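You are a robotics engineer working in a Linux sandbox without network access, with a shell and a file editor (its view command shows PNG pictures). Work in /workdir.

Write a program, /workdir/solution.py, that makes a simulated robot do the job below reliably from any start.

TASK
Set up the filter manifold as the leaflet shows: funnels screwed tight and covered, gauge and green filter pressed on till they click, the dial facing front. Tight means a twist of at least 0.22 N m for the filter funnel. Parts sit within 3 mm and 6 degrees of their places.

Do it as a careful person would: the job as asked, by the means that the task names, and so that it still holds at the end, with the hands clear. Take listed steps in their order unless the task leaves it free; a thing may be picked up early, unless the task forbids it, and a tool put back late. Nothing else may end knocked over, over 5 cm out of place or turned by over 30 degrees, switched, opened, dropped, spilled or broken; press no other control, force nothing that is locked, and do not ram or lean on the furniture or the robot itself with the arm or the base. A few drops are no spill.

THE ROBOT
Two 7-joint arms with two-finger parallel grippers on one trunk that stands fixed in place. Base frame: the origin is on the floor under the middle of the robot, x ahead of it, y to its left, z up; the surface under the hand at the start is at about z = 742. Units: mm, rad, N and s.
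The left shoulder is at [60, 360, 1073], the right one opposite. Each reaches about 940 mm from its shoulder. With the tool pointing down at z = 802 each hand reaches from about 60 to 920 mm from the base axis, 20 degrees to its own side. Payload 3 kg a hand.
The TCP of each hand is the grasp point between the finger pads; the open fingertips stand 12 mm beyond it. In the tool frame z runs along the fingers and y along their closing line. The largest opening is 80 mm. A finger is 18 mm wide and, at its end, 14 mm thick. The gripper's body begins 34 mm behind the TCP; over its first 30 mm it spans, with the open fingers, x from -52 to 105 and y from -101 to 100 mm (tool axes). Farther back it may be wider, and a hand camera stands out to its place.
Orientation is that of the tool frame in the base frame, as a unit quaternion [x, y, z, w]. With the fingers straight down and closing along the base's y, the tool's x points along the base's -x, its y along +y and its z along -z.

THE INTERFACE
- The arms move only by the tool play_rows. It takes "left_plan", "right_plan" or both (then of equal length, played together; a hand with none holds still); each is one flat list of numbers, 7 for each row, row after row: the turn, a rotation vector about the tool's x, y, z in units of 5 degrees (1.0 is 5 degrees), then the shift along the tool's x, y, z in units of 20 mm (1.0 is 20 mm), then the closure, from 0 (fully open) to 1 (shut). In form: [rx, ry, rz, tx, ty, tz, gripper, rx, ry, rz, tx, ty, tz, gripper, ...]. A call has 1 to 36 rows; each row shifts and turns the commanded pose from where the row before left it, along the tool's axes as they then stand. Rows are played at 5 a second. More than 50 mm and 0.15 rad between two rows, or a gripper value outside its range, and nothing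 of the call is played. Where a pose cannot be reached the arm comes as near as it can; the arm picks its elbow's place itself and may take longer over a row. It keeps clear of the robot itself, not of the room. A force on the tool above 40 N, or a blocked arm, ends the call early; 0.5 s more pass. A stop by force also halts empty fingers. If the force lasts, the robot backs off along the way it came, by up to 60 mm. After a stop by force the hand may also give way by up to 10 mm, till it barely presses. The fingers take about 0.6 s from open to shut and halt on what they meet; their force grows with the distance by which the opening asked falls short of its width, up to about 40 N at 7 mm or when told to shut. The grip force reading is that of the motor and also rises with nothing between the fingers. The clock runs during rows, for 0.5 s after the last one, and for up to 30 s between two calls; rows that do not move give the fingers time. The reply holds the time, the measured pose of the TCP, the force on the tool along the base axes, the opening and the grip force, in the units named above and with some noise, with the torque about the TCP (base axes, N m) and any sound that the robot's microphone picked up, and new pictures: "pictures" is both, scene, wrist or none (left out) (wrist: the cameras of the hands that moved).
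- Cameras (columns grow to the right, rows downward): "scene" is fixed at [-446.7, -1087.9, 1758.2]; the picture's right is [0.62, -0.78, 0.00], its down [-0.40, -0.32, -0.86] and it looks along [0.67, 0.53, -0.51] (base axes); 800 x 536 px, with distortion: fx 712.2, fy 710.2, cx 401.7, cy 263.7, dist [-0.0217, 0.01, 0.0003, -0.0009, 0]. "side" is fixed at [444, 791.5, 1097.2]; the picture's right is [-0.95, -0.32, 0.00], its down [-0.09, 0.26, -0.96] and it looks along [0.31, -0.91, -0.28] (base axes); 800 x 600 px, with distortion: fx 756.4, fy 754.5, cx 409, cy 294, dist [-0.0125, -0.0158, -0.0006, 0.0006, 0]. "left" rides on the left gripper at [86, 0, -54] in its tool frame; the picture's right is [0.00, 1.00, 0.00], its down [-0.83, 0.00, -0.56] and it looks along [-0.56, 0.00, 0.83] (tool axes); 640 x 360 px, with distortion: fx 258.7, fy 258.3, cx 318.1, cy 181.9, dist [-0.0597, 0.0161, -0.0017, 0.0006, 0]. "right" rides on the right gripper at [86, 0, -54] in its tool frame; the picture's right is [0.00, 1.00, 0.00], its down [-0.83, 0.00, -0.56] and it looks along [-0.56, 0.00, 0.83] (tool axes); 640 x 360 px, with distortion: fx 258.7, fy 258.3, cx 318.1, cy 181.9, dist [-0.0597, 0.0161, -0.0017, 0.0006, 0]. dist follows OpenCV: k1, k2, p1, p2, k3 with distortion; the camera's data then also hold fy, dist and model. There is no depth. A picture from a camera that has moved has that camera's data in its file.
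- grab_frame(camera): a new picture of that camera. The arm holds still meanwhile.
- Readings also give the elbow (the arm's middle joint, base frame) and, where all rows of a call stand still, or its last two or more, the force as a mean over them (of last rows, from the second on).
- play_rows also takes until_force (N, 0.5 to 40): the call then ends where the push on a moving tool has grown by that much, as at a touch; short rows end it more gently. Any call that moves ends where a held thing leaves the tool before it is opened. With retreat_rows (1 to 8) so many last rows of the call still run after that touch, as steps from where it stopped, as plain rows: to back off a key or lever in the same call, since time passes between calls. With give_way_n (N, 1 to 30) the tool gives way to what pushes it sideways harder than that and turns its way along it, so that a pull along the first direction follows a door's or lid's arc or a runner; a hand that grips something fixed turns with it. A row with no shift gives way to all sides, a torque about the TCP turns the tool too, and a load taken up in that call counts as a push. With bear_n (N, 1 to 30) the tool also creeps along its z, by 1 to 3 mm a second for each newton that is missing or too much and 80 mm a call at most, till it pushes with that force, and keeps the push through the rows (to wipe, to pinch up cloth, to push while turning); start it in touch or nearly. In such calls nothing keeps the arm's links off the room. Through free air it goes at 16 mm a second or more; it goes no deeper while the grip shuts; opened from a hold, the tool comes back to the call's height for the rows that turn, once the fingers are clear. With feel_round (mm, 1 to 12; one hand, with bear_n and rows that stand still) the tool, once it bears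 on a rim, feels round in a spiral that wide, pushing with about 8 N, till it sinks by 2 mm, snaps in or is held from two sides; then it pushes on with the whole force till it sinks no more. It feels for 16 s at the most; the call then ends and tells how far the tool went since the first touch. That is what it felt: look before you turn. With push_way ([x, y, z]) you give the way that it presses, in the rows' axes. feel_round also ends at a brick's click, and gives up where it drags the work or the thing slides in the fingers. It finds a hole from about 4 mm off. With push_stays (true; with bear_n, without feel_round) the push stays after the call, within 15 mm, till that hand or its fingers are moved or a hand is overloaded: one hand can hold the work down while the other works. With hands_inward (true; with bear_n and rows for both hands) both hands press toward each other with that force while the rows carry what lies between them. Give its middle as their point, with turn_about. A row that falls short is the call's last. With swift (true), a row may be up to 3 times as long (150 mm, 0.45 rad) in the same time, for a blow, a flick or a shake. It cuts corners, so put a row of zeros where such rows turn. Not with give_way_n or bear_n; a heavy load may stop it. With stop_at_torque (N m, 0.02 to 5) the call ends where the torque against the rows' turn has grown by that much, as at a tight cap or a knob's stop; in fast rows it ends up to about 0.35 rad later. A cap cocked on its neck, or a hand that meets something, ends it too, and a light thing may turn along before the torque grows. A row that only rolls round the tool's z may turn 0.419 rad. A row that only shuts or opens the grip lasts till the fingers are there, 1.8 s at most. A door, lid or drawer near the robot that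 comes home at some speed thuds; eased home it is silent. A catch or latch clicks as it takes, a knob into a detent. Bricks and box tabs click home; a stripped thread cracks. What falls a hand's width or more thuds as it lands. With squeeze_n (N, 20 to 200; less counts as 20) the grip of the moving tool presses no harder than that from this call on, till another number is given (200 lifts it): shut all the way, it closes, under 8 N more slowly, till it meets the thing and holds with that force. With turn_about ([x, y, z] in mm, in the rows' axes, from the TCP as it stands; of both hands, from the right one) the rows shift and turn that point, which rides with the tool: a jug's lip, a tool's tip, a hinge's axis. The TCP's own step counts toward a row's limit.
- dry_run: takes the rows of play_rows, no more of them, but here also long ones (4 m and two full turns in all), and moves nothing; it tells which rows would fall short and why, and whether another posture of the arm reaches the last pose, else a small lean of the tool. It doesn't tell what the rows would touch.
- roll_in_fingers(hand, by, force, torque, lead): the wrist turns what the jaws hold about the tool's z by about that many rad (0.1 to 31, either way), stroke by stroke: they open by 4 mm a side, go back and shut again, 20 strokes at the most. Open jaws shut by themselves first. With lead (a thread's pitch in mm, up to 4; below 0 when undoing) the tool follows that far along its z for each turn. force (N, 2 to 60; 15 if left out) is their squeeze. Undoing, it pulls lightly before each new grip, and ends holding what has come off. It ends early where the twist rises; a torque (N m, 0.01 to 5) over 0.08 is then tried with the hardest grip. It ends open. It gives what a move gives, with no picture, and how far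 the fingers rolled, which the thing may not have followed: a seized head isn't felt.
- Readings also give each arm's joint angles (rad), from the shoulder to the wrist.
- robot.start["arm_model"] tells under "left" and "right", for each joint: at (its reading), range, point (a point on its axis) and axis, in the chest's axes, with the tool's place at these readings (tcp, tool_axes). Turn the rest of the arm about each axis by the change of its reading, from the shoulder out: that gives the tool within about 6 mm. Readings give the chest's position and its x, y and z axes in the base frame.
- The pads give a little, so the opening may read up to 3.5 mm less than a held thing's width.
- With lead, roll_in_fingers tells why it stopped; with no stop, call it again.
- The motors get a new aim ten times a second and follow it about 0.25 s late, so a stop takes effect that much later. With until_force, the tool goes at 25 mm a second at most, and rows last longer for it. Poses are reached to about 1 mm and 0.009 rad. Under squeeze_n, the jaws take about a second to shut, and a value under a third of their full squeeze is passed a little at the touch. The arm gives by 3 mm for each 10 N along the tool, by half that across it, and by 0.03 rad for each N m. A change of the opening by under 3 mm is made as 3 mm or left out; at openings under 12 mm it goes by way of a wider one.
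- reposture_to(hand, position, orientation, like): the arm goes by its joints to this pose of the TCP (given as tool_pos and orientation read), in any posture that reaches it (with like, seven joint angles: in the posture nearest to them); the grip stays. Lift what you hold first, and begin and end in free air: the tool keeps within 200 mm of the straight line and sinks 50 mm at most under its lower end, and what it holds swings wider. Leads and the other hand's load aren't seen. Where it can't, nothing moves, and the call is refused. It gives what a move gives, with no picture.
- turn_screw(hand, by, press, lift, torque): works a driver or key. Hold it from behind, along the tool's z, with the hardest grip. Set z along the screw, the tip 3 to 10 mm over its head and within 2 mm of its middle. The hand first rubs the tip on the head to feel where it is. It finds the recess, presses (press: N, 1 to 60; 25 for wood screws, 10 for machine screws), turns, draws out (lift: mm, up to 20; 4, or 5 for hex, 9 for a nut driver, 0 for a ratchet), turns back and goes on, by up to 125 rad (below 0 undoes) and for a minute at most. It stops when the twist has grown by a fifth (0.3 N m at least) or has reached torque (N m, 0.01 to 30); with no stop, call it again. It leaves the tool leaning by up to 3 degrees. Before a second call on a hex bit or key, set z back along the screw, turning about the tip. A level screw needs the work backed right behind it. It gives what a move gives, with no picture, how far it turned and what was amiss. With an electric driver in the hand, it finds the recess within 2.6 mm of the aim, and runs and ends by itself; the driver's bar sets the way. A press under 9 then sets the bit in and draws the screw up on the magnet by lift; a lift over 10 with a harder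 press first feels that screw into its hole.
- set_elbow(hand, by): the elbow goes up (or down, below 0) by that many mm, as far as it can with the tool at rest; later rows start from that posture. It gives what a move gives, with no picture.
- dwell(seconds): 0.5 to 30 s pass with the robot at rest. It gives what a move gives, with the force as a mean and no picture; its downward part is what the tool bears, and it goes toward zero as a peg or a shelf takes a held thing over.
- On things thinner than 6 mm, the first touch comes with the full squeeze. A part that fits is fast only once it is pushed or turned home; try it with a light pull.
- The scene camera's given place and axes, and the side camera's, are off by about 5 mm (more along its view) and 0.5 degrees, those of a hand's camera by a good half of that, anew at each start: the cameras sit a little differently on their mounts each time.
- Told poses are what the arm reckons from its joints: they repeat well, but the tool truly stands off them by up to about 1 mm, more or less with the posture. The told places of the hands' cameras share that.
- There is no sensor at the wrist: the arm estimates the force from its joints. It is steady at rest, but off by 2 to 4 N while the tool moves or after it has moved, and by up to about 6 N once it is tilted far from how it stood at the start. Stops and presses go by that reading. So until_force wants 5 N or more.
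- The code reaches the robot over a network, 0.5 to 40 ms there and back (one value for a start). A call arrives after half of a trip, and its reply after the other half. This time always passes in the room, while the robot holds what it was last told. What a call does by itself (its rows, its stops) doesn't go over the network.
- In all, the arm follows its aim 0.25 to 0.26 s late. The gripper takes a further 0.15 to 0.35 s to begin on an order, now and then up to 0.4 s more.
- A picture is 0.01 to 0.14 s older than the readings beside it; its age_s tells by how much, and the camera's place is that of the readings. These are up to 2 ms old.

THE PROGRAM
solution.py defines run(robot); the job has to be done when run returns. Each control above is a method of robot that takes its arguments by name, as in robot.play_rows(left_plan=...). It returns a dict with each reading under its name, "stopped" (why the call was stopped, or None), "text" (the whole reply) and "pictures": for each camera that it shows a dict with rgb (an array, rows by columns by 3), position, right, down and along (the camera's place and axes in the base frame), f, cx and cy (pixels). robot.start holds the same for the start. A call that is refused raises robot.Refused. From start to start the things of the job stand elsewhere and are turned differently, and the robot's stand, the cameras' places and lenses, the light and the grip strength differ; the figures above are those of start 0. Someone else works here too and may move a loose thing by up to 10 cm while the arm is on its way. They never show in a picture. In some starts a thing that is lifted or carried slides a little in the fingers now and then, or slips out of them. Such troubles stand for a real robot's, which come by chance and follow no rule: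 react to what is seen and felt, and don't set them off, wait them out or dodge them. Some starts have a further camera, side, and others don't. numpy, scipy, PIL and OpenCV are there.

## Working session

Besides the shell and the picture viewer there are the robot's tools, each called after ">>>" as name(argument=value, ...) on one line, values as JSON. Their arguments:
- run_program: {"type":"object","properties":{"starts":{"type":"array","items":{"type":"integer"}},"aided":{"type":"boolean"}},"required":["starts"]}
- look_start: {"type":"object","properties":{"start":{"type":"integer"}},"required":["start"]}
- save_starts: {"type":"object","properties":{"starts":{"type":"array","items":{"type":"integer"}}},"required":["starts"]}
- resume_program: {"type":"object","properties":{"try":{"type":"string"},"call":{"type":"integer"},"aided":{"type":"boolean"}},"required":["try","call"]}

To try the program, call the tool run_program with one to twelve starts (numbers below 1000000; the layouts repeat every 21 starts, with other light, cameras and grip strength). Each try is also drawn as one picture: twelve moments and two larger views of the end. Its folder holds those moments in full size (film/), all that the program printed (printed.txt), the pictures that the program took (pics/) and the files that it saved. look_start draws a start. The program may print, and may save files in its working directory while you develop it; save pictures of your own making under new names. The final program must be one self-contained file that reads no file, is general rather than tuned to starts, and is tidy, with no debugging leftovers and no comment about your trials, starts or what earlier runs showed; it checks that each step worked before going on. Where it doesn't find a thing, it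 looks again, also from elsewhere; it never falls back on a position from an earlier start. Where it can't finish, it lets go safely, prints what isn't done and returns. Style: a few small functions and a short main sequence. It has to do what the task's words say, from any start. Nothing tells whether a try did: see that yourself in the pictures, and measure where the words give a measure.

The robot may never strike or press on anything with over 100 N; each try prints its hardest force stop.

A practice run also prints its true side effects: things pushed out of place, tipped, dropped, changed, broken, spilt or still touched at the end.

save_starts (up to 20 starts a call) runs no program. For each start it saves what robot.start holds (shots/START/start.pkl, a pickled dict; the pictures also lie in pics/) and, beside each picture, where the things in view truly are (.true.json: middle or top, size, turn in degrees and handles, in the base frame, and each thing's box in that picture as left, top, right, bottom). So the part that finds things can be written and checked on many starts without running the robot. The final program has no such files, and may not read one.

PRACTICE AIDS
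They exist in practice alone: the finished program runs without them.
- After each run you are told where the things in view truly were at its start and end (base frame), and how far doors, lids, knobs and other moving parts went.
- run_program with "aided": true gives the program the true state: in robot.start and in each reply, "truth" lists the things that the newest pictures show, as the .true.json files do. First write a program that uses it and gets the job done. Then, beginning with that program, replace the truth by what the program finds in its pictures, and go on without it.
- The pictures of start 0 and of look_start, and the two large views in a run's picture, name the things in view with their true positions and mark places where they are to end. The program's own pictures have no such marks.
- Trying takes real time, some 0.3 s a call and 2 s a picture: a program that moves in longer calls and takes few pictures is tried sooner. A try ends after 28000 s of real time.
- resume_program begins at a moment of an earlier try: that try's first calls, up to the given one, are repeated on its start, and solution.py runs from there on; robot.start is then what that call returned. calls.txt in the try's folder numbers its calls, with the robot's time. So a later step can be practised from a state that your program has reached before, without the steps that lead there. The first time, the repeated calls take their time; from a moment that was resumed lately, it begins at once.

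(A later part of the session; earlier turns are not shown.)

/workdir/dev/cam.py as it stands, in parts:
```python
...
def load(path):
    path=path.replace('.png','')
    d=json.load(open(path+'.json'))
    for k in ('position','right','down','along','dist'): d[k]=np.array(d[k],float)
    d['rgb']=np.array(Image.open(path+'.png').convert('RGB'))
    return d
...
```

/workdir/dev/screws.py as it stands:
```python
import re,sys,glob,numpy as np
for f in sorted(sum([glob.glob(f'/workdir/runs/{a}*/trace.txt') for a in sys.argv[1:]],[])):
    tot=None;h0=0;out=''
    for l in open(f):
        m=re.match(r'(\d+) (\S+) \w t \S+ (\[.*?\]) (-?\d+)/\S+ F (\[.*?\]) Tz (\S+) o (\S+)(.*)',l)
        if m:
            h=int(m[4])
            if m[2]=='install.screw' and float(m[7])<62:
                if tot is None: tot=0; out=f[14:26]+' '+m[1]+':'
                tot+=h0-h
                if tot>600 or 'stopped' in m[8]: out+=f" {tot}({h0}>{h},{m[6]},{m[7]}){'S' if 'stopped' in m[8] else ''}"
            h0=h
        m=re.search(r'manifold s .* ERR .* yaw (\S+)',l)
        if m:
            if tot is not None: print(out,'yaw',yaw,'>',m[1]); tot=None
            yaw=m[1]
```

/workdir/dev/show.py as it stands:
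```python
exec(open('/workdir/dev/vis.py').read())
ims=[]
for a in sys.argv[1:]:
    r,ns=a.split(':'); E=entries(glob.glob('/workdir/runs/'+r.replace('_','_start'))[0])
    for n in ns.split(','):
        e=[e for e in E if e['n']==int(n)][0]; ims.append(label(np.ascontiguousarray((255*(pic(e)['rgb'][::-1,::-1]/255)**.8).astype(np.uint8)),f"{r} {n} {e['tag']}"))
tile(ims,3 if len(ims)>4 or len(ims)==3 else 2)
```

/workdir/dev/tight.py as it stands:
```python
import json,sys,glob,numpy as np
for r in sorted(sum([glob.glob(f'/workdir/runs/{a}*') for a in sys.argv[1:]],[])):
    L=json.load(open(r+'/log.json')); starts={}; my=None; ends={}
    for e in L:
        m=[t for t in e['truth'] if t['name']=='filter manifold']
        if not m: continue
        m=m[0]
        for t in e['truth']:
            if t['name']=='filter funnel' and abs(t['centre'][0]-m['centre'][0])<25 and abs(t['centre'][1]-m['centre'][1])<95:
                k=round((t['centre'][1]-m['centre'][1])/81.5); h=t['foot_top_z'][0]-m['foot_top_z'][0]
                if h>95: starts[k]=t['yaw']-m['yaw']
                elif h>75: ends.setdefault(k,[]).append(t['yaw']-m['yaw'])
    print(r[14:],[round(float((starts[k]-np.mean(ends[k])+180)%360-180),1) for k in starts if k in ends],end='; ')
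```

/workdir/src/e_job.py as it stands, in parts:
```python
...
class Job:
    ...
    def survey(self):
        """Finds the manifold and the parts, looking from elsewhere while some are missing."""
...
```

```bash
cd /workdir && cat > dev/ctx.sh <<'E'
#!/bin/sh
# ctx.sh run pattern before after
grep -v "## review\|sweep\|## sits" /workdir/runs/$1/trace.txt | grep -v "## survey.*tilt 0 ERR.*tilt 0$" | grep -B$3 -A$4 "$2" | sed 's/stopped in row/row/; s/the force on the tool changed.*//; s/; the commanded.*//' | cut -c1-175
E
chmod +x dev/ctx.sh; echo 112; dev/ctx.sh 019_start112 "FORCED" 1 6; echo 113; dev/ctx.sh 019_start113 "did not get" 22 12
```

```text
112
47 pick l t 159.0 [802.5, 137.1, 796.7] -10/10/0 F [-3.0, -0.9, 1.3] Tz -0.13 o 48.6 
## FORCED DROP green filter row 0 of 13
48 set_down l t 160.1 [769.8, 88.0, 808.3] -11/10/0 F [-1.0, 1.4, 2.2] Tz -0.01 o 56.6 
49 set_down l t 162.9 [770.0, 87.8, 868.6] -12/10/0 F [-0.1, 0.1, 0.0] Tz -0.1 o 0.0 
## SETBACK the green filter slipped out of the fingers
## survey manifold s 1.00 at [ 824.8 -135.4  788.7] tilt 0 yaw -2.6 ERR [-0.2 -0.4 -0.3] tilt 0 yaw -3.0
## done 1 cpu 414
## plan green filter left 8 -10/10/0 > -18/10/0 [ 640.7 -111.9  743.7]
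--
65 pick l t 226.2 [801.8, 137.2, 796.9] -10/10/0 F [-1.2, 1.6, 0.5] Tz -0.27 o 48.6 
## FORCED DROP green filter row 6 of 13
66 set_down l t 228.6 [671.3, -61.3, 808.0] -16/10/0 F [0.0, -0.3, -0.4] Tz -0.09 o 56.8 
67 set_down l t 231.3 [672.1, -62.0, 868.0] -16/10/0 F [-2.1, -0.4, 2.4] Tz -0.06 o 0.0 
## SETBACK the green filter slipped out of the fingers
## survey manifold s 0.98 at [ 824.5 -135.2  789. ] tilt 0 yaw -2.6 ERR [-0.5 -0.2  0. ] tilt 0 yaw -3.0
## done 1 cpu 520
## plan green filter right 2 15/10/0 > 42/10/0 None
--
82 pick r t 289.1 [709.5, -2.9, 792.2] 15/10/0 F [0.4, 0.6, 2.2] Tz 0.08 o 48.6 
## FORCED DROP green filter row 10 of 16
83 install.hover r t 292.3 [807.8, -261.9, 877.1] 40/10/1 F [-0.6, -0.6, 3.2] Tz 0.02 o 56.6 
84 install.hover r t 295.3 [808.3, -262.0, 937.1] 40/10/1 F [-0.3, 1.0, 1.6] Tz 0.06 o 0.0 ['heard: thud']
## SETBACK the green filter slipped out of the fingers
## survey manifold s 1.11 at [ 823.8 -135.5  789. ] tilt 0 yaw -2.4 ERR [-1.2 -0.5 -0. ] tilt 0 yaw -3.0
## done 1 cpu 1096
118 park r t 453.6 [519.0, -430.4, 1048.3] 0/0/0 F [-0.8, -0.7, 1.5] Tz 0.0 o 80.1 
113
## check_load filter s 1.16 at [ 827.2 -237.6  840.8] tilt 1 ERR [ 0.2  0.4 -0.2] tilt 1 moved [ 0.1 -0.1 -0.2]
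## refind_manifold manifold s 0.88 at [823.7 -86.3 777.7] tilt 0 yaw 1.7 ERR [ 0.7 -0.3 -0.3] tilt 0 yaw 2.0 moved [ 0.1 -0.2 -0.1]
101 install.insert r t 302.8 [828.1, -238.7, 832.5] 46/10/0 F [-0.1, 0.1, 0.4] Tz 0.05 o 48.5 
102 install.insert r t 305.6 [827.2, -238.9, 818.9] 46/10/0 F [-1.3, 3.2, -0.3] Tz 0.14 o 48.5 ["row 12 (right hand): 
103 install.press r t 306.7 [827.2, -238.7, 817.1] 47/10/0 F [-1.4, 4.2, 2.0] Tz 0.13 o 48.5 
104 install.press r t 307.8 [827.7, -238.6, 816.6] 46/10/0 F [-2.5, 3.3, 6.4] Tz 0.18 o 48.5 
105 install.press r t 308.9 [827.5, -238.7, 816.4] 47/10/0 F [-1.6, 3.5, 9.5] Tz 0.21 o 48.5 
106 install.press r t 310.0 [828.1, -238.2, 815.9] 46/10/0 F [-3.9, 3.1, 14.4] Tz 0.17 o 48.5 
107 install.press r t 311.1 [827.9, -238.0, 815.0] 47/10/0 F [-1.3, 2.7, 16.5] Tz 0.06 o 48.5 ['heard: snap']
108 install.press r t 312.4 [827.9, -238.0, 815.0] 46/10/0 F [2.9, 3.6, 1.6] Tz 0.02 o 48.5 
109 release.jaws r t 314.0 [827.9, -238.0, 814.9] 46/10/0 F [-1.2, 0.8, 0.6] Tz -0.02 o 60.5 
110 install r t 315.7 [826.0, -238.4, 884.1] 46/10/0 F [-0.7, 1.2, -0.2] Tz -0.04 o 60.5 
## plan membrane support left 17 -5/25/0 > -53/25/0 None
111 approach.park r t 320.5 [521.0, -431.9, 1035.9] 0/0/0 F [0.3, 1.1, 0.1] Tz -0.1 o 60.5 
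112 pick.approach l t 324.1 [649.5, 290.9, 840.0] -5/25/0 F [-0.5, 0.8, 1.6] Tz -0.04 o 63.5 
## refind support s 1.18 at [651.8 292.7 751.8] tilt 1 ERR [0.8 0.7 0.8] tilt 0 moved [0.3 1.9 0.1]
113 pick.approach l t 325.2 [650.2, 292.9, 794.2] -5/25/0 F [0.5, 2.1, 1.9] Tz -0.17 o 63.5 
## refind support s 1.01 at [651.9 292.6 751.7] tilt 1 ERR [0.9 0.6 0.7] tilt 0 moved [-0.  -0.  -0.1]
114 pick l t 327.4 [650.2, 292.9, 765.3] -5/25/0 F [0.6, 1.7, 2.2] Tz -0.09 o 63.5 
115 pick.jaws l t 329.2 [650.1, 292.9, 765.3] -5/25/0 F [0.5, 1.7, 2.3] Tz -0.08 o 38.5 
116 pick l t 330.7 [650.1, 292.2, 787.2] -5/25/0 F [0.4, 1.3, 0.6] Tz 0.07 o 38.5 
117 install.hover l t 334.6 [812.1, 12.2, 896.2] -51/25/0 F [-1.9, 1.8, -0.2] Tz 0.16 o 38.5 ['left hand out of reach, approached as far as the arm can: row 16 (row 16: joint 
## SETBACK the left hand did not get to [821.  -5. 884.]
118 let_go.set_down l t 337.8 [635.4, -61.0, 778.8] -21/25/0 F [0.0, 1.8, 1.8] Tz 0.05 o 38.5 
119 let_go.set_down l t 340.8 [636.5, -61.3, 760.0] -21/25/0 F [-1.2, 1.5, 2.2] Tz 0.08 o 38.5 ["row 13 (left hand): 
120 release.jaws l t 342.1 [636.5, -61.3, 760.0] -21/25/0 F [-1.3, 1.4, 2.1] Tz 0.08 o 58.5 
121 let_go.set_down l t 343.9 [635.9, -61.7, 820.4] -20/25/0 F [0.4, 1.4, 1.4] Tz 0.03 o 58.5 
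## survey manifold s 1.06 at [823.2 -85.8 779.3] tilt 0 yaw 1.6 ERR [0.2 0.2 1.3] tilt 0 yaw 2.0
## done 2 cpu 594
## plan membrane support right 11 14/25/0 > 27/25/0 None
132 pick.approach r t 368.6 [635.9, -62.4, 833.8] 14/25/0 F [-1.6, 0.7, -0.1] Tz -0.19 o 63.5 
## refind support s 1.09 at [637.3 -61.7 745.8] tilt 1 ERR [ 0.3  0.3 -0.2] tilt 0 moved [-0.6  0.1  0.9]
133 pick.approach r t 369.7 [636.2, -62.1, 787.2] 14/25/0 F [-0.7, 0.7, 0.3] Tz 0.14 o 63.5 
## refind support s 0.04 at [647.1 -49.7 750.3] tilt 3 ERR [81.1 -6.7  3.3] tilt 7 moved [ 9.6 11.9  4.5]
## SETBACK the membrane support is not where it was
```

```bash
cd /workdir && echo 116; dev/ctx.sh 019_start116 "did not get\|can be taken" 7 7; echo 117; dev/ctx.sh 019_start117 "manifold is not" 10 12; echo 118;  dev/ctx.sh 019_start118 "did not get" 6 7; python3 dev/screws.py 019 | cut -c1-200;  python3 dev/tight.py 019
```

```text
116
## refind support s 1.17 at [775.9 154.3 759.2] tilt 0 ERR [-0.1  0.3  0.2] tilt 0 moved [ 0.5  0.5 -0.3]
210 pick.approach l t 685.2 [775.4, 154.3, 801.3] 0/10/0 F [1.3, -1.7, -3.9] Tz 0.13 o 64.5 ['stops so far: 1']
## refind support s 1.11 at [776.5 154.4 759.2] tilt 1 ERR [0.5 0.4 0.2] tilt 0 moved [ 0.4  0.2 -0. ]
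211 pick l t 687.4 [775.7, 153.9, 773.6] 0/10/0 F [0.5, 0.4, -2.9] Tz 0.06 o 64.5 ['stops so far: 1']
212 pick.jaws l t 688.7 [775.7, 154.0, 773.8] 0/10/0 F [0.5, 0.4, -2.9] Tz 0.06 o 38.4 ['stops so far: 1']
213 pick l t 690.2 [775.5, 153.7, 794.9] 0/10/0 F [0.9, 0.2, -4.8] Tz -0.14 o 38.4 ['stops so far: 1']
214 set_down l t 693.6 [627.2, -73.8, 807.5] -21/10/0 F [-0.6, -2.0, -1.0] Tz 0.21 o 38.1 ['left hand out of reach, approached as far as the arm can: row 14 (row 14: joint 1, 
## SETBACK the left hand did not get to [628. -77. 785.]
215 let_go.set_down l t 694.6 [627.2, -73.7, 807.8] -21/10/0 F [-1.0, -2.3, -1.7] Tz 0.16 o 38.1 ['left hand out of reach, approached as far as the arm can: row 2 (row 2: join
## SETBACK the left hand did not get to [628. -77. 785.]
216 let_go l t 696.5 [626.8, -71.7, 784.8] -21/10/0 F [-1.1, -1.2, -3.0] Tz 0.14 o 38.1 ['left hand out of reach, approached as far as the arm can: row 7 (row 7: joint 1, 2 at
217 release.jaws l t 697.9 [626.9, -71.7, 784.8] -21/10/0 F [-1.0, -1.4, -2.8] Tz 0.14 o 50.1 ['stops so far: 1']
## survey manifold s 1.11 at [ 812.6 -111.9  786.9] tilt 0 yaw -1.4 ERR [-1.4  0.1 -0.1] tilt 0 yaw -1.0
## survey support s 0.91 at [660.1 224.6 759.9] tilt 50 ERR [ 0.1 -0.4  0.9] tilt 49
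## done 3 cpu 1279
## plan membrane support right 6 45/10/0 > 4/10/0 None
228 pick.approach r t 750.0 [627.2, -72.4, 843.9] 45/10/0 F [-0.3, 0.5, 2.1] Tz 0.05 o 63.6 ['stops so far: 1']
--
## refind support s 1.06 at [660.1 224.5 760.4] tilt 50 ERR [ 0.1 -0.5  1.4] tilt 49 moved [ 0.1 -0.1  0.5]
242 pick.approach l t 780.4 [668.6, 230.9, 800.1] 49/-39/12 F [1.2, -0.9, -0.9] Tz -0.07 o 64.0 ['stops so far: 1']
## refind support s 1.04 at [660.4 224.9 760.5] tilt 50 ERR [ 0.4 -0.1  1.5] tilt 49 moved [0.2 0.4 0.1]
243 pick l t 782.6 [668.6, 231.1, 772.9] 49/-40/12 F [2.0, -2.5, -1.2] Tz -0.16 o 64.0 ['stops so far: 1']
244 pick.jaws l t 784.4 [668.7, 231.2, 773.0] 49/-40/12 F [2.0, -2.5, -1.2] Tz -0.16 o 38.7 ['stops so far: 1']
245 pick l t 785.9 [668.6, 231.5, 794.6] 49/-40/12 F [1.2, -3.1, -3.4] Tz -0.41 o 38.7 ['stops so far: 1']
246 set_down l t 789.6 [627.6, -70.6, 808.3] -20/9/0 F [-1.4, -0.8, -2.0] Tz 0.06 o 38.7 ['left hand out of reach, approached as far as the arm can: row 15 (row 15: joint 1, 2
## SETBACK the left hand did not get to [627. -77. 787.]
247 let_go.set_down l t 790.6 [627.4, -70.8, 808.2] -20/9/0 F [-1.4, -0.6, -1.5] Tz 0.1 o 38.7 ['left hand out of reach, approached as far as the arm can: row 2 (row 2: joint 
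## SETBACK the left hand did not get to [627. -77. 787.]
248 let_go l t 792.5 [626.7, -68.4, 785.6] -19/9/0 F [-0.5, -2.3, -1.9] Tz 0.08 o 38.7 ['left hand out of reach, approached as far as the arm can: row 7 (row 7: joint 1, 2 at 
249 release.jaws l t 793.9 [626.7, -68.4, 785.7] -19/9/0 F [-0.5, -2.3, -1.7] Tz 0.08 o 50.8 ['stops so far: 1']
## survey manifold s 1.08 at [ 812.8 -111.5  786.7] tilt 0 yaw -1.3 ERR [-1.2  0.5 -0.3] tilt 0 yaw -1.0
## survey support s 1.06 at [644.6 -87.4 754.4] tilt 48 ERR [-0.4 -0.4 -0.6] tilt 49
## done 4 cpu 1321
## plan membrane support right 10 -65/-38/-1 > 24/10/0 None
260 pick.approach r t 849.1 [650.3, -97.2, 838.9] -65/-38/-1 F [-1.6, 2.0, 1.2] Tz 0.07 o 64.0 ['stops so far: 1']
--
## check_load cover s 0.76 at [ 812.1 -112.2  930.2] tilt 3 ERR [-0.9 -0.2  0.2] tilt 0 moved [-0.1  0.5 -0. ]
## refind_manifold manifold s 1.22 at [ 812.3 -112.1  786.6] tilt 0 yaw -1.5 ERR [-0.7 -0.1 -0.4] tilt 0 yaw -2.0 moved [-0.2  0.1  0. ]
457 install.insert r t 1427.1 [811.5, -112.4, 932.0] 8/10/0 F [0.6, 1.4, 3.2] Tz 0.03 o 17.0 ['stops so far: 1']
458 install.insert r t 1430.0 [811.0, -112.6, 921.0] 8/10/0 F [1.7, 0.1, 8.3] Tz 0.06 o 17.0 ['stops so far: 1']
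459 release.jaws r t 1431.8 [811.0, -112.5, 920.9] 8/10/0 F [1.0, 0.2, 1.7] Tz 0.07 o 29.0 ['stops so far: 1']
460 install.leave r t 1433.5 [810.8, -112.6, 976.2] 8/10/0 F [-0.9, 0.3, -1.0] Tz -0.26 o 29.0 ['stops so far: 1']
461 install r t 1434.5 [810.1, -111.8, 990.1] 8/10/0 F [0.6, -0.4, -0.1] Tz -0.16 o 29.0 ['stops so far: 1']
## SETBACK no funnel cover can be taken
## survey manifold s 0.92 at [ 811.9 -112.3  787.2] tilt 0 yaw -1.7 ERR [-1.1 -0.3  0.2] tilt 0 yaw -2.0
## survey cover s 0.72 at [878.5 138.6 753.2] tilt 134 ERR [  62.5  169.6 -155.8] tilt 0
## done 10 cpu 1428
## plan funnel cover left 110 -179/-29/-5 > -17/35/0 [627.9 -76.8 742.2]
473 approach.park r t 1461.8 [519.4, -431.0, 1045.0] 0/0/0 F [0.7, 0.4, 1.4] Tz -0.08 o 79.8 ['stops so far: 1']
474 pick.approach l t 1469.4 [880.6, 136.7, 835.4] -179/-29/-5 F [0.2, 0.7, -4.0] Tz 0.1 o 79.8 ['stops so far: 1']
## refind cover s 0.28 at [870.  142.5 751.9] tilt 139 ERR [  54.   173.5 -157.1] tilt 0 moved [-8.8  3.9 -1.1]
117
153 pick.approach r t 469.4 [621.1, -35.9, 839.4] 16/15/0 F [0.7, 0.4, 1.0] Tz -0.12 o 64.0 
## refind support s 1.12 at [624.2 -37.  751.5] tilt 0 ERR [ 1.2 -0.  -0.5] tilt 0 moved [ 1.4 -0.8 -0. ]
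154 pick.approach r t 470.6 [622.7, -37.5, 793.9] 16/15/0 F [0.2, 1.3, 0.0] Tz 0.04 o 64.0 
## refind support s 0.84 at [624.1 -36.9 751.8] tilt 0 ERR [ 1.1  0.1 -0.2] tilt 0 moved [-0.2  0.2  0.2]
155 pick r t 472.8 [624.0, -37.3, 765.4] 16/15/0 F [2.2, -0.2, 1.2] Tz 0.02 o 64.0 
156 pick.jaws r t 474.1 [624.0, -37.4, 765.5] 16/15/0 F [2.5, -0.1, 1.3] Tz 0.05 o 38.3 
157 pick r t 475.6 [623.4, -37.2, 787.0] 16/15/0 F [1.6, 0.7, -0.2] Tz 0.05 o 38.3 
158 install.hover r t 478.7 [809.0, -61.1, 893.6] 62/15/0 F [1.0, 0.0, -1.3] Tz 0.04 o 38.3 
## check_load support s 0.72 at [809.4 -61.  880.2] tilt 1 ERR [ 0.4 -0.   0.2] tilt 0 moved [ 0.3 -0.2  0.3]
## refind_manifold manifold s 0.48 at [809.2 -61.2 783.9] tilt 0 yaw 1.7 ERR [ 0.2 -0.2 -0.1] tilt 0 yaw 2.0 moved [ 0.5 -0.1  0.4]
## SETBACK the manifold is not where it was
159 let_go.set_down r t 482.2 [622.4, -36.6, 785.6] 17/15/0 F [0.3, -0.5, -1.2] Tz 0.02 o 38.3 
160 let_go.set_down r t 485.5 [622.6, -36.1, 765.6] 17/15/0 F [0.2, 0.8, -1.3] Tz -0.01 o 38.3 ["row 14 (right hand): 
161 release.jaws r t 486.8 [622.5, -36.1, 765.6] 17/15/0 F [0.2, 0.8, -1.3] Tz 0.0 o 58.3 
162 let_go.set_down r t 488.5 [621.8, -36.6, 824.9] 16/15/0 F [0.0, -0.5, -0.9] Tz -0.07 o 58.3 
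## survey manifold s 1.11 at [808.9 -60.9 784.3] tilt 0 yaw 1.8 ERR [-0.1  0.1  0.3] tilt 0 yaw 2.0
## survey support s 0.86 at [718.7 198.2 756.7] tilt 50 ERR [0.7 0.2 0.7] tilt 49
## done 3 cpu 718
## plan membrane support right 7 17/15/0 > 27/15/0 None
174 pick.approach r t 516.7 [622.5, -37.5, 840.0] 17/15/0 F [-0.1, 1.9, -0.4] Tz -0.07 o 64.0 
## refind support s 1.11 at [623.2 -36.2 751. ] tilt 1 ERR [ 1.2 -0.2 -1. ] tilt 0 moved [-0.1  0.3  0.2]
175 pick.approach r t 517.9 [621.9, -36.6, 792.5] 16/15/0 F [0.5, -0.3, -0.2] Tz 0.06 o 64.0 
## refind support s 0.87 at [622.8 -36.8 751.9] tilt 0 ERR [ 0.8 -0.8 -0.1] tilt 0 moved [-0.4 -0.5  0.9]
118
## SETBACK the membrane support slipped out of the fingers
## survey manifold s 1.02 at [820.1 -92.3 779.6] tilt 0 yaw 0.7 ERR [ 2.1  0.7 -1.4] tilt 0 yaw 1.0
## survey support s 0.83 at [736.7  36.5 746.4] tilt 179 ERR [ 1.7  0.5 -2.6] tilt 180
## done 4 cpu 504
## plan membrane support right 100 145/-54/-1 > 16/35/0 [634.7 -64.5 734.6]
175 pick.approach r t 524.8 [702.0, -58.5, 969.2] 56/-27/-1 F [0.3, 0.1, -1.7] Tz -0.08 o 39.4 ['right hand out of reach, approached as far as the arm can: row 10 (row 10: the
## SETBACK the right hand did not get to [737.  36. 831.]
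## survey manifold s 0.92 at [820.4 -93.  779.9] tilt 0 yaw 0.5 ERR [ 2.4 -0.  -1.1] tilt 0 yaw 1.0
## survey support s 0.76 at [737.   36.5 746.5] tilt 179 ERR [ 2.   0.5 -2.5] tilt 180
## done 4 cpu 505
## plan membrane support left 101 -145/-55/-1 > -19/35/0 [635.2 -64.7 734.9]
187 approach.park r t 551.5 [520.9, -431.5, 1037.6] 0/0/0 F [0.3, -0.7, -0.3] Tz 0.02 o 79.5 
188 pick.approach l t 558.9 [734.3, 33.5, 834.4] -145/-55/-1 F [0.6, -0.6, -0.5] Tz -0.31 o 38.9 
## refind support s 1.12 at [735.4  36.8 746.2] tilt 179 ERR [ 0.4  0.8 -2.8] tilt 180 moved [-1.8  0.2 -0.3]
019_start113 230: 630(72>-18,-0.17,57.8) 713(72>-11,-0.03,58.0) 728(72>57,0.45,57.0) 730(72>70,0.37,57.8)S 731(72>71,-0.38,57.5)S yaw 2.0 > 2.0
019_start113 282: 630(92>21,-0.02,57.8) 700(92>22,0.07,58.0) 713(91>78,0.09,58.0) 728(92>77,0.01,57.5) 734(92>86,0.2,57.0) 739(91>86,0.37,57.8) 740(92>91,-0.57,57.8)S 746(92>86,0.56,57.8) yaw 2.0 > 2.
019_start113 410: 684(102>16,-0.05,56.8) 717(102>69,0.1,57.0) 731(101>87,0.27,57.0) 732(101>100,0.21,57.2)S 732(102>102,-0.07,56.8)S yaw 2.0 > 1.0
019_start114 217: 633(64>-26,0.09,57.8) 716(64>-19,0.22,57.8) 731(64>49,0.39,56.8) 736(64>59,-0.37,57.8)S 742(64>58,1.18,57.8) yaw -1.0 > -2.0
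019_start114 287: 630(98>8,0.11,57.8) 714(98>14,0.31,57.8) 728(98>84,0.83,56.8) 730(97>95,-0.32,57.8)S yaw -2.0 > -2.0
019_start114 347: 635(103>12,0.1,57.1) 718(103>20,0.18,56.8) 726(103>95,0.6,57.8)S 729(103>100,0.09,57.1)S yaw -2.0 > -2.0
019_start115 184: 630(65>-25,0.25,57.8) 714(65>-19,0.08,57.8) 726(65>53,0.39,57.4)S 731(65>60,-0.22,57.8)S yaw -5.0 > -5.0
019_start115 232: 631(99>10,0.31,57.0) 714(99>16,0.25,57.0) 723(100>91,-0.37,57.8)S 728(99>94,0.7,57.0) yaw -5.0 > -5.0
019_start115 280: 628(114>25,0.05,57.0) 712(114>30,0.12,57.0) 719(114>107,-0.26,57.8)S 723(114>110,-0.4,57.0)S yaw -5.0 > -6.0
019_start116 298: 630(69>-21,0.02,57.9) 714(69>-15,0.01,57.6) 725(69>58,-0.5,57.9)S 726(69>68,-0.47,57.3)S yaw -1.0 > -1.0
019_start116 346: 680(103>19,-0.1,57.2) 714(103>69,-0.14,57.2) 725(104>93,-0.12,57.9)S 726(104>103,-0.19,57.2)S yaw -1.0 > -1.0
019_start116 399: 632(108>19,-0.09,56.9) 715(109>26,-0.05,56.9) 725(109>99,-0.16,57.5)S 730(109>104,-0.24,57.3)S yaw -1.0 > -2.0
019_start117 236: 630(72>-18,-0.04,57.8) 714(72>-12,0.02,57.8) 727(72>59,-0.19,57.2)S 729(72>70,0.06,57.8)S yaw 2.0 > 1.0
019_start117 284: 639(97>17,0.13,58.1) 714(97>22,0.01,57.0) 722(97>89,-0.48,57.8)S 723(97>96,-0.7,57.8)S yaw 1.0 > 1.0
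019_start117 336: 630(107>17,-0.23,57.8) 713(107>24,0.06,57.8) 721(107>99,-0.45,58.1)S 724(107>104,0.09,57.5)S yaw 1.0 > 1.0
019_start118 219: 422(71>13,0.2,58.0)S 604(71>-20,0.07,57.1) 695(71>-20,-0.09,57.1) 720(71>46,0.02,57.1) 732(70>58,-0.15,57.4)S 732(71>71,-0.69,57.4)S yaw 1.0 > 1.0
019_start118 302: 603(96>21,-0.04,57.7) 678(96>21,-0.2,56.8) 715(95>58,-0.05,58.0) 731(96>80,-0.08,57.1) 737(96>90,-0.12,57.4) 742(95>90,-0.12,57.1) 748(96>90,-0.13,58.0) 753(95>90,-0.09,57.4) 759(96>
019_start118 406: 683(101>15,-0.14,58.0) 717(101>67,-0.1,58.0) 728(101>90,-0.67,57.1)S 733(100>95,0.38,57.7) 734(100>99,-0.9,58.0)S yaw -1.0 > 0.0
019_start119 159: 630(67>-23,-0.1,57.8) 715(67>-18,-0.03,57.8) 727(67>55,-0.06,57.8)S 731(67>63,1.03,57.1) yaw -3.0 > -4.0
019_start119 207: 632(102>12,0.0,57.1) 714(101>19,0.03,56.8) 720(102>96,-0.4,57.8)S 721(102>101,-0.64,57.1)S yaw -4.0 > -4.0
019_start119 255: 630(106>16,0.09,57.1) 713(106>23,-0.03,57.1) 724(106>95,0.22,57.1)S 728(106>102,0.84,57.8) yaw -4.0 > -4.0
019_start112 []; 019_start113 [7.0, 25.0, 6.0]; 019_start114 [9.0, 7.0, 8.0]; 019_start115 [7.3, 7.8, 7.0]; 019_start116 [6.2, 6.1, 10.0]; 019_start117 [6.0, 8.0, 10.0]; 019_start118 [6.5, 82.8, 9.0]; 019_start119 [11.0, 7.2, 9.0]; 
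```

```bash
cd /workdir && grep -h "out of reach" runs/01[679]*/trace.txt | sed 's/F \[.*approached as far as the arm can//' | cut -c1-200; grep -n "stopped" runs/019_start113/trace.txt | grep -v "changed by as\|torque grew\|left the tool" | cut -c1-260; grep -m1 -B8 -A3 "stops so far" runs/019_start116/trace.txt | cut -c1-260;  python3 dev/screws.py 019_start118 | sed -n 2p; sed -n '/^298 /,/^330 /p' runs/019_start118/trace.txt | grep -v jaws | cut -c1-130
```

```text
117 install.hover l t 334.6 [812.1, 12.2, 896.2] -51/25/0 : row 16 (row 16: joint 1 at its end (1 is at the shoulder); short by 17.0']
123 sweep l t 347.9 [674.1, 8.2, 966.8] -3/-5/0 : row 11 (row 11: joint 1 at its end (1 is at the shoulder); short by 13.0']
199 sweep l t 631.2 [688.3, 30.5, 976.7] -2/-8/0 : row 7 (row 7: joint 1 at its end (1 is at the shoulder); short by 12.0 m', 'stops so far: 1']
214 set_down l t 693.6 [627.2, -73.8, 807.5] -21/10/0 : row 14 (row 14: joint 1, 2 at its end (1 is at the shoulder); short by 1', 'stops so far: 1']
215 let_go.set_down l t 694.6 [627.2, -73.7, 807.8] -21/10/0 : row 2 (row 2: joint 1, 2 at its end (1 is at the shoulder); short by 3.0', 'stops so far: 1']
216 let_go l t 696.5 [626.8, -71.7, 784.8] -21/10/0 : row 7 (row 7: joint 1, 2 at its end (1 is at the shoulder); short by 5.0', 'stops so far: 1']
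219 sweep l t 701.3 [652.6, -26.6, 976.1] -11/0/0 : row 8 (row 8: joint 1 at its end (1 is at the shoulder); short by 8.0 mm', 'stops so far: 1']
246 set_down l t 789.6 [627.6, -70.6, 808.3] -20/9/0 : row 15 (row 15: joint 1, 2 at its end (1 is at the shoulder); short by 6', 'stops so far: 1']
247 let_go.set_down l t 790.6 [627.4, -70.8, 808.2] -20/9/0 : row 2 (row 2: joint 1, 2 at its end (1 is at the shoulder); short by 6.0', 'stops so far: 1']
248 let_go l t 792.5 [626.7, -68.4, 785.6] -19/9/0 : row 7 (row 7: joint 1, 2 at its end (1 is at the shoulder); short by 5.0', 'stops so far: 1']
251 sweep l t 797.1 [644.0, -40.5, 976.4] -13/4/0 : row 7 (row 7: joint 1 at its end (1 is at the shoulder); short by 8.0 mm', 'stops so far: 1']
476 sweep l t 1474.7 [806.5, 94.0, 977.0] -114/-22/-3 : row 14 (row 14: the arm is stretched; short by 4.0 mm and 0.07 rad)', 'stops so far: 1']
175 pick.approach r t 524.8 [702.0, -58.5, 969.2] 56/-27/-1 : row 10 (row 10: the arm is stretched; short by 4.0 mm and 0.052 rad)']
639:398 release.jaws r t 1126.9 [643.3, -59.6, 808.9] 11/55/0 F [-1.0, -0.1, -1.2] Tz -0.1 o 74.2 ['stops so far: 1, the hardest at 40 N', 'stopped in row 1 (right hand): the force on the tool passed its limit at 40 N (the readings are from after the stop); th
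110 set_down l t 372.9 [610.8, -72.7, 838.3] -17/35/0 F [0.1, -1.1, -2.0] Tz -0.01 o 39.3 
## plan green filter right 54 -19/-50/4 > 14/35/0 [628.1 -77.9 741.1]
111 approach.park l t 377.3 [519.1, 429.3, 1046.7] 0/0/0 F [-1.2, -1.6, -3.1] Tz 0.05 o 39.3 
112 pick.approach r t 382.1 [615.3, -74.2, 851.0] -19/-50/4 F [0.2, 2.3, 0.3] Tz 0.27 o 43.9 
## refind filter s 1.28 at [627.5 -78.2 759.5] tilt 137 ERR [-0.5 -0.2 -2.5] tilt 136 moved [ 0.  -0.5 -4.2]
113 pick.approach r t 383.4 [617.7, -76.0, 803.4] -18/-62/4 F [-0.6, 1.9, -0.7] Tz 0.23 o 43.9 
## refind filter s 1.28 at [628.4 -77.9 760.6] tilt 137 ERR [ 0.4  0.1 -1.4] tilt 136 moved [0.9 0.4 1.1]
114 pick r t 385.7 [618.9, -76.4, 776.9] -18/-61/4 F [-0.5, 1.5, 2.0] Tz 0.35 o 43.9 ['the right wrist leant on something, up to 9 N']
115 pick.jaws r t 387.2 [618.7, -75.9, 776.7] -18/-61/4 F [-0.6, 1.2, 0.6] Tz 0.2 o 18.9 ['the right wrist leant on something, up to 23 N', 'stops so far: 1', 'stopped in row 2 (right hand): the arm was blocked; the commanded pose is now the measured one']
116 pick r t 388.7 [618.9, -76.0, 798.7] -18/-62/4 F [0.2, 1.8, -1.3] Tz 0.19 o 18.9 ['stops so far: 1']
117 set_down r t 393.2 [612.6, -81.3, 774.0] 14/35/0 F [-0.6, -1.1, 0.3] Tz 0.13 o 18.9 ['stops so far: 1']
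118 set_down r t 396.1 [612.7, -81.5, 756.8] 14/35/0 F [0.1, 0.5, 1.6] Tz 0.07 o 18.9 ['stops so far: 1', "stopped in row 12 (right hand): the force on the tool changed by as much as was asked; the commanded pose now lies on the row's li"]
019_start118 302: 603(96>21,-0.04,57.7) 678(96>21,-0.2,56.8) 715(95>58,-0.05,58.0) 731(96>80,-0.08,57.1) 737(96>90,-0.12,57.4) 742(95>90,-0.12,57.1) 748(96>90,-0.13,58.0) 753(95>90,-0.09,57.4) 759(96>90,-0.25,57.1) 765(96>90,-0.2,57.1) 770(95>90,-0.17,58.0) 776(96>90,-0.06,57.4) 781(95>90,0.0,56.8) 787(96>90,-0.15,57.4) 793(96>90,0.01,58.0) 796(95>92,0.22,57.1)S 800(96>92,-0.55,56.8)S yaw 1.0 > -1.0
298 install.hover r t 904.9 [819.5, -91.0, 945.7] 96/25/0 F [0.3, 0.7, -2.3] Tz -0.18 o 57.7 
## check_load funnel s 1.09 at [819.6 -89.6 913. ] tilt 0 ERR [0.6 0.4 1. ] tilt 1 moved [ 0.4 -0.2  0.2]
## refind_manifold manifold s 1.11 at [818.7 -88.1 779.7] tilt 0 yaw 0.5 ERR [ 0.7  2.9 -1.3] tilt 0 yaw 1.0 moved [-1.8  2.1  0.1
299 install.hover r t 906.7 [818.5, -89.2, 921.6] 96/25/0 F [-0.9, 0.5, -0.2] Tz -0.12 o 57.7 
## check_load funnel s 1.07 at [818.7 -87.9 888.8] tilt 1 ERR [0.7 0.1 0.8] tilt 1 moved [ 0.1 -0.1 -0.1]
300 install.insert r t 907.9 [818.6, -89.9, 910.8] 96/25/0 F [0.2, -0.2, -1.6] Tz -0.24 o 57.7 
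301 install.insert r t 910.8 [818.6, -90.5, 897.6] 96/25/0 F [-0.8, -0.7, 0.6] Tz -0.15 o 57.7 ["stopped in row 12 (right hand): t
302 install.screw r t 916.5 [817.0, -88.6, 898.6] 21/25/0 F [2.2, -1.8, -1.6] Tz 0.0 o 57.7 
304 install.screw r t 920.8 [818.2, -90.5, 896.5] 96/25/0 F [0.3, -0.2, 0.2] Tz -0.11 o 65.8 
306 install.screw r t 928.5 [818.7, -90.8, 896.0] 20/25/0 F [7.2, -0.9, -1.0] Tz 0.0 o 57.7 
308 install.screw r t 933.7 [816.5, -88.9, 896.9] 96/25/0 F [0.7, 0.4, 0.1] Tz -0.07 o 65.5 
310 install.screw r t 941.4 [818.9, -90.7, 896.6] 20/25/0 F [7.7, -1.0, 2.3] Tz -0.19 o 56.8 
312 install.screw r t 945.9 [815.9, -88.3, 893.4] 96/25/0 F [1.4, 0.4, 0.6] Tz -0.02 o 65.0 
314 install.screw r t 953.7 [818.8, -90.9, 892.6] 21/25/0 F [8.4, 0.0, -1.9] Tz -0.08 o 58.0 
316 install.screw r t 958.1 [816.3, -88.3, 897.0] 96/25/0 F [0.7, 1.1, -0.8] Tz -0.13 o 66.1 
318 install.screw r t 965.9 [819.3, -90.6, 896.5] 20/25/0 F [8.6, 0.9, 3.2] Tz -0.06 o 57.4 
320 install.screw r t 971.0 [815.4, -88.7, 891.5] 96/25/0 F [0.5, -0.7, -1.7] Tz -0.05 o 65.5 
322 install.screw r t 978.7 [817.9, -91.1, 891.0] 21/25/0 F [6.7, -0.7, -1.1] Tz 0.0 o 57.1 
324 install.screw r t 983.2 [816.7, -88.6, 896.2] 96/25/0 F [0.8, 0.3, -0.2] Tz -0.12 o 65.2 
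326 install.screw r t 990.5 [819.4, -90.6, 895.6] 21/25/0 F [4.8, -1.7, 3.9] Tz -0.06 o 57.7 
328 install.screw r t 995.2 [816.1, -88.9, 890.5] 96/25/0 F [0.5, -1.3, 0.3] Tz -0.16 o 65.5 
330 install.screw r t 1002.7 [818.9, -90.9, 889.8] 21/25/0 F [7.3, -1.2, -3.2] Tz -0.04 o 57.7 
```

```bash
cd /workdir && dev/ctx.sh 019_start113 "^398 " 14 6 | sed "s/\['stops so far[^]]*\]//"; echo; grep -n "cover\|SETBACK\|## done" runs/019_start116/trace.txt | sed -n '/funnel slipped/,$p' | grep -v check_load | cut -c1-150; python3 - <<'E'
import pickle,numpy as np
s=pickle.load(open('shots/0/start.pkl','rb'))
for h in ('left','right'):
    m=s['arm_model'][h]; print(h,{k:(v if k!='joints' else [j['range'] for j in v]) for k,v in m.items()} if isinstance(m,dict) else m)
E
```

```text
## SETBACK the filter funnel slipped out of the fingers
## survey manifold s 1.10 at [822. -87. 779.] tilt 0 yaw 1.4 ERR [-1. -1.  1.] tilt 0 yaw 2.0
## survey funnel s 1.11 at [691.7 -52.  762.8] tilt 85 ERR [-1.3 -0.   0.8] tilt 86
## done 7 cpu 766
## plan filter funnel right 41 4/-10/0 > 11/55/0 [636.3 -61.7 734. ]
391 pick.approach r t 1112.5 [720.3, -50.1, 844.5] 4/-10/0 F [2.6, 1.9, -0.6] Tz 0.11 o 79.8 
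## refind funnel s 1.18 at [693.5 -52.1 761.5] tilt 83 ERR [ 0.5 -0.1 -0.5] tilt 86 moved [ 1.8 -0.  -1.2]
392 pick.approach r t 1113.7 [722.2, -50.1, 796.6] 4/-8/0 F [1.9, 1.6, 0.3] Tz 0.0 o 79.8 
## refind funnel s 1.12 at [693.  -51.8 761.2] tilt 83 ERR [ 0.   0.2 -0.8] tilt 86 moved [-0.5  0.3 -0.3]
393 pick r t 1115.9 [721.6, -49.1, 768.4] 4/-8/0 F [0.6, 1.8, -0.7] Tz 0.18 o 79.8 
394 pick.jaws r t 1117.9 [721.6, -49.0, 768.3] 4/-8/0 F [0.7, 1.8, -0.7] Tz 0.19 o 57.5 
395 pick r t 1119.4 [721.7, -49.4, 790.1] 4/-8/0 F [-0.1, 1.1, -3.4] Tz 0.0 o 57.5 
396 set_down r t 1122.8 [641.6, -60.8, 829.2] 11/55/0 F [-1.5, 0.3, -0.9] Tz -0.01 o 57.5 
397 set_down r t 1125.9 [642.8, -60.1, 808.9] 11/55/0 F [-1.2, -0.1, 0.2] Tz -0.1 o 57.2 ["row 13 (right hand): 
398 release.jaws r t 1126.9 [643.3, -59.6, 808.9] 11/55/0 F [-1.0, -0.1, -1.2] Tz -0.1 o 74.2 ['stops so far: 1, the hardest at 40 N', 'row 1 (right hand): the force on the to
399 set_down r t 1128.6 [641.8, -60.3, 868.6] 11/55/0 F [-2.2, -0.1, -0.5] Tz -0.09 o 77.2 
## plan filter funnel right 2 16/25/0 > 46/25/0 None
400 pick.approach r t 1131.2 [635.1, -62.3, 880.7] 16/25/0 F [1.1, 0.9, -0.9] Tz -0.05 o 80.0 
## refind funnel s 1.30 at [626.3 -70.9 773.4] tilt 0 ERR [0.3 0.1 0.4] tilt 0 moved [-9.9 -9.2 -0.6]
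## plan filter funnel right 2 11/25/0 > 46/25/0 None
401 pick.approach r t 1133.1 [624.6, -70.7, 880.4] 11/25/0 F [-0.6, 0.6, -0.1] Tz 0.12 o 80.0 

565:## SETBACK the filter funnel slipped out of the fingers
577:## review cover s 0.33 at [ 629.4 -485.2  761. ] tilt 1 ERR [-0.6 -0.2  1. ] tilt 0 moved [ 0.3 -5.7  1. ]
578:## review cover s 1.07 at [ 829.  -482.9  759.7] tilt 1 ERR [-1.   0.1 -0.3] tilt 0 moved [0.2 0.4 0.6]
579:## review cover s 1.09 at [ 729.1 -481.1  760. ] tilt 0 ERR [-0.9 -0.1 -0. ] tilt 0 moved [0.2 0.3 0.4]
583:## survey cover s 1.07 at [ 829.1 -482.9  759.7] tilt 0 ERR [-0.9  0.1 -0.3] tilt 0
584:## survey cover s 1.09 at [ 729.1 -481.1  760. ] tilt 0 ERR [-0.9 -0.1 -0. ] tilt 0
587:## survey cover s 0.83 at [875.1 131.9 756. ] tilt 134 ERR [ 45.1 614.9  -4. ] tilt 0
589:## done 5 cpu 1418
757:## plan funnel cover right 8 -5/20/0 > 14/20/0 None
759:## refind cover s 1.06 at [ 729.8 -481.6  759.9] tilt 1 ERR [-0.2 -0.6 -0.1] tilt 0 moved [ 0.8 -0.5 -0.1]
761:## refind cover s 0.95 at [ 729.1 -481.7  760.8] tilt 0 ERR [-0.9 -0.7  0.8] tilt 0 moved [-0.8 -0.1  0.9]
775:## sits cover s 0.97 at [815.  -30.7 909.6] tilt 1 ERR [-1.   0.3  0.6] tilt 0 moved [-0.1 -0.1  0.4]
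777:## plan funnel cover right 4 -5/10/0 > 8/10/0 None
779:## refind cover s 1.20 at [ 829.2 -483.6  759.2] tilt 1 ERR [-0.8 -0.6 -0.8] tilt 0 moved [ 0.2 -0.7 -0.5]
781:## refind cover s 1.03 at [ 828.8 -483.3  759.5] tilt 1 ERR [-1.2 -0.3 -0.5] tilt 0 moved [-0.5  0.2  0.3]
795:## sits cover s 0.95 at [ 812.1 -112.2  909.1] tilt 1 ERR [-0.9 -0.2  0.1] tilt 0 moved [-0.2 -0.   0.2]
797:## SETBACK no funnel cover can be taken
809:## review cover s 0.72 at [878.5 138.6 753.2] tilt 134 ERR [  62.5  169.6 -155.8] tilt 0 moved [ 3.5  6.7 -2.8]
810:## sits cover s 0.81 at [813.7 -31.9 909.9] tilt 1 ERR [-2.3 -0.9  0.9] tilt 0 moved [-0.6 -1.1  0.3]
811:## sits cover s 0.76 at [ 812.  -112.6  908.8] tilt 1 ERR [-1.  -0.6 -0.2] tilt 0 moved [ 0.2 -0.3 -0.7]
813:## survey cover s 0.72 at [878.5 138.6 753.2] tilt 134 ERR [  62.5  169.6 -155.8] tilt 0
814:## done 10 cpu 1428
815:## plan funnel cover left 110 -179/-29/-5 > -17/35/0 [627.9 -76.8 742.2]
818:## refind cover s 0.28 at [870.  142.5 751.9] tilt 139 ERR [  54.   173.5 -157.1] tilt 0 moved [-8.8  3.9 -1.1]
819:## SETBACK the funnel cover is not where it was
830:## sits cover s 0.65 at [813.7 -32.2 909.7] tilt 1 ERR [-2.3 -1.2  0.7] tilt 0 moved [-0.7 -1.1  1.1]
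831:## sits cover s 0.76 at [ 811.3 -112.6  908.7] tilt 1 ERR [-1.7 -0.6 -0.3] tilt 0 moved [-0.4 -0.2  0.2]
833:## survey cover s 1.12 at [ 628.9 -485.7  759.3] tilt 0 ERR [-1.1 -0.7 -0.7] tilt 0
834:## done 10 cpu 1486
835:## plan funnel cover right 3 -5/5/0 > 8/5/0 None
837:## refind cover s 1.22 at [ 629.8 -485.5  759.8] tilt 1 ERR [-0.2 -0.5 -0.2] tilt 0 moved [0.9 0.3 0.6]
839:## refind cover s 1.07 at [ 629.6 -485.5  760.3] tilt 1 ERR [-0.4 -0.5  0.3] tilt 0 moved [-0.2 -0.   0.4]
853:## sits cover s 1.03 at [ 810.8 -194.9  908. ] tilt 2 ERR [-0.2  0.1 -1. ] tilt 0 moved [ 0.8 -0.9 -1.5]
866:## sits cover s 0.78 at [815.  -31.4 909.1] tilt 0 ERR [-1.  -0.4  0.1] tilt 0 moved [-0.  -0.7  0.4]
867:## sits cover s 0.78 at [ 813.4 -112.7  908. ] tilt 1 ERR [ 0.4 -0.7 -1. ] tilt 0 moved [ 1.1 -0.4 -0.6]
868:## sits cover s 0.75 at [ 809.5 -195.3  909.1] tilt 1 ERR [-1.5 -0.3  0.1] tilt 0 moved [-0.2 -1.6  0.5]
870:## done 11 cpu 1489
left {'at': [0.12706, 0.20961, 0.08255, 1.9237, -0.02059, 1.00967, 0.21921], 'range': [[-2.86234, 2.86234], [-1.72788, 1.72788], [-2.86234, 2.86234], [0.10472, 3.03687], [-2.86234, 2.86234], [-0.57596, 3.12414], [-3.64774, 2.07694]], 'point': [[60.0, 360.0, 0.0], [60.0, 360.0, 0.0], [125.2, 351.7, 309.1], [204.1, 334.7, 292.0], [564.6, 256.3, 157.3], [564.6, 256.3, 157.3], [650.5, 237.3, 50.2]], 'axis': [[0.0, 0.0, -1.0], [0.1267, 0.9919, 0.0], [-0.2064, 0.0264, -0.9781], [0.2063, 0.9783, -0.0172], [-0.8262, 0.1836, 0.5326], [0.217, 0.9762, 0.0002], [0.0004, -0.0003, 1.0]], 'slides': [False, False, False, False, False, False, False], 'tcp': [650.5, 237.3, -49.8], 'tool_axes': [[-1.0, -0.0004, 0.0004], [-0.0004, 1.0, 0.0003], [-0.0004, 0.0003, -1.0]]}
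right {'at': [0.16895, -0.09058, 0.09268, 2.2712, 0.0103, 0.96185, 0.25464], 'range': [[-2.86234, 2.86234], [-1.72788, 1.72788], [-2.86234, 2.86234], [0.10472, 3.03687], [-2.86234, 2.86234], [-0.57596, 3.12414], [-3.64774, 2.07694]], 'point': [[60.0, -360.0, 0.0], [60.0, -360.0, 0.0], [31.8, -364.8, 314.7], [111.2, -343.5, 322.1], [461.2, -251.3, 169.7], [461.2, -251.3, 169.7], [546.2, -229.1, 62.6]], 'axis': [[0.0, 0.0, 1.0], [-0.1681, 0.9858, 0.0], [-0.0891, -0.0152, 0.9959], [-0.2581, 0.9661, -0.0084], [0.793, 0.2069, -0.5731], [-0.2524, 0.9676, 0.0001], [-0.0013, -0.0002, -1.0]], 'slides': [False, False, False, False, False, False, False], 'tcp': [546.1, -229.2, -37.4], 'tool_axes': [[-1.0, -0.0006, 0.0013], [-0.0006, 1.0, -0.0002], [-0.0013, -0.0002, -1.0]]}
```

```bash
cd /workdir && sed -n 565,590p runs/019_start116/trace.txt | cut -c1-130; cat dev/data.py; python3 dev/show.py 019_116:474 2>&1 | tail -1
```

```text
## SETBACK the filter funnel slipped out of the fingers
278 sweep.park r t 887.5 [520.6, -429.1, 1045.4] 0/0/0 F [-1.3, 0.4, 1.7] Tz -0.08 o 0.0 ['stops so far: 1']
279 sweep.jaws l t 889.1 [519.9, 431.3, 1045.8] 0/0/0 F [1.0, -2.2, -0.5] Tz -0.02 o 79.8 ['stops so far: 1']
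280 sweep l t 894.0 [681.2, 20.3, 975.4] 0/-10/0 F [-0.6, -2.8, -3.0] Tz -0.05 o 79.8 ['stops so far: 1']
281 sweep l t 895.9 [680.6, 160.2, 977.1] 0/-10/0 F [0.3, -2.2, -2.9] Tz -0.1 o 79.8 ['stops so far: 1']
282 sweep l t 897.8 [681.6, 300.8, 976.5] 0/-10/0 F [-0.5, -1.7, -2.8] Tz 0.04 o 79.8 ['stops so far: 1']
283 sweep.park l t 899.9 [520.1, 430.6, 1045.1] 0/0/0 F [-0.1, -1.1, -2.4] Tz 0.0 o 79.8 ['stops so far: 1']
284 sweep.jaws r t 902.2 [520.2, -430.2, 1045.6] 0/0/0 F [0.4, 0.2, 0.4] Tz -0.03 o 80.0 ['stops so far: 1']
285 sweep r t 904.4 [680.5, -539.2, 976.8] 0/-10/0 F [-1.7, 1.9, 0.1] Tz 0.02 o 80.0 ['stops so far: 1']
286 sweep r t 906.3 [680.8, -400.1, 976.1] 0/-10/0 F [0.4, 1.7, -0.2] Tz 0.03 o 80.0 ['stops so far: 1']
287 sweep r t 908.1 [680.6, -259.9, 975.8] 0/-10/0 F [0.2, 1.3, -0.1] Tz 0.02 o 80.0 ['stops so far: 1']
288 sweep r t 909.8 [680.8, -120.3, 977.2] 0/-10/0 F [-1.2, 0.5, 0.2] Tz -0.04 o 80.0 ['stops so far: 1']
## review cover s 0.33 at [ 629.4 -485.2  761. ] tilt 1 ERR [-0.6 -0.2  1. ] tilt 0 moved [ 0.3 -5.7  1. ]
## review cover s 1.07 at [ 829.  -482.9  759.7] tilt 1 ERR [-1.   0.1 -0.3] tilt 0 moved [0.2 0.4 0.6]
## review cover s 1.09 at [ 729.1 -481.1  760. ] tilt 0 ERR [-0.9 -0.1 -0. ] tilt 0 moved [0.2 0.3 0.4]
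## review funnel s 1.23 at [ 731.2 -371.2  786.2] tilt 0 ERR [-0.8 -0.2  0.2] tilt 0 moved [0.1 0.2 0.5]
## review funnel s 1.18 at [ 831.9 -373.7  783.2] tilt 0 ERR [-0.1 -0.7 -2.8] tilt 0 moved [ 0.1 -0.  -0.2]
## survey manifold s 1.05 at [ 812.4 -111.8  786.5] tilt 0 yaw -1.2 ERR [-1.6  0.2 -0.5] tilt 0 yaw -1.0
## survey cover s 1.07 at [ 829.1 -482.9  759.7] tilt 0 ERR [-0.9  0.1 -0.3] tilt 0
## survey cover s 1.09 at [ 729.1 -481.1  760. ] tilt 0 ERR [-0.9 -0.1 -0. ] tilt 0
## survey funnel s 1.23 at [ 731.2 -371.2  786.2] tilt 0 ERR [-0.8 -0.2  0.2] tilt 0
## survey funnel s 1.18 at [ 831.9 -373.7  783.2] tilt 0 ERR [-0.1 -0.7 -2.8] tilt 0
## survey cover s 0.83 at [875.1 131.9 756. ] tilt 134 ERR [ 45.1 614.9  -4. ] tilt 0
## survey funnel s 0.91 at [ 624.6 -434.6  786.6] tilt 62 ERR [-0.4 -0.6  0.6] tilt 65
## done 5 cpu 1418
## plan filter funnel right 0 0/25/0 > 14/25/0 None
import json,glob,numpy as np,sys
from PIL import Image
from scipy.spatial.transform import Rotation as Rot
def entries(run):
    L=json.load(open(run+'/log.json')); out=[]
    files=[(f,json.load(open(f))) for f in sorted(glob.glob(run+'/pics/*_left.json')+glob.glob(run+'/pics/*_right.json'),key=lambda f:int(f.split('/')[-1].split('_')[0]))]
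    i=0
    for e in L:
        for j in range(i,len(files)):
            f,d=files[j]
            if e['hand'] in f and np.abs(np.array(d['position'])-e['cam']).max()<.06:
                e['file']=f[:-5]+'.png'; e['data']=d; e['run']=run; out.append(e); i=j+1; break
    return out
def pic(e):
    d=dict(e['data']); d['rgb']=np.array(Image.open(e['file']).convert('RGB')); return d
def tile(ims,cols,out='/tmp/m.png'):
    h=max(i.shape[0] for i in ims); w=max(i.shape[1] for i in ims)
    W=np.zeros((h*((len(ims)+cols-1)//cols),w*cols,3),np.uint8)
    for k,i in enumerate(ims): W[(k//cols)*h:(k//cols)*h+i.shape[0],(k%cols)*w:(k%cols)*w+i.shape[1]]=i
    Image.fromarray(W).save(out)
```

```bash
cd /workdir && python3 dev/show.py 019_116:281,474,285,286 2>&1 | tail -1
```

```text
(no output)
```

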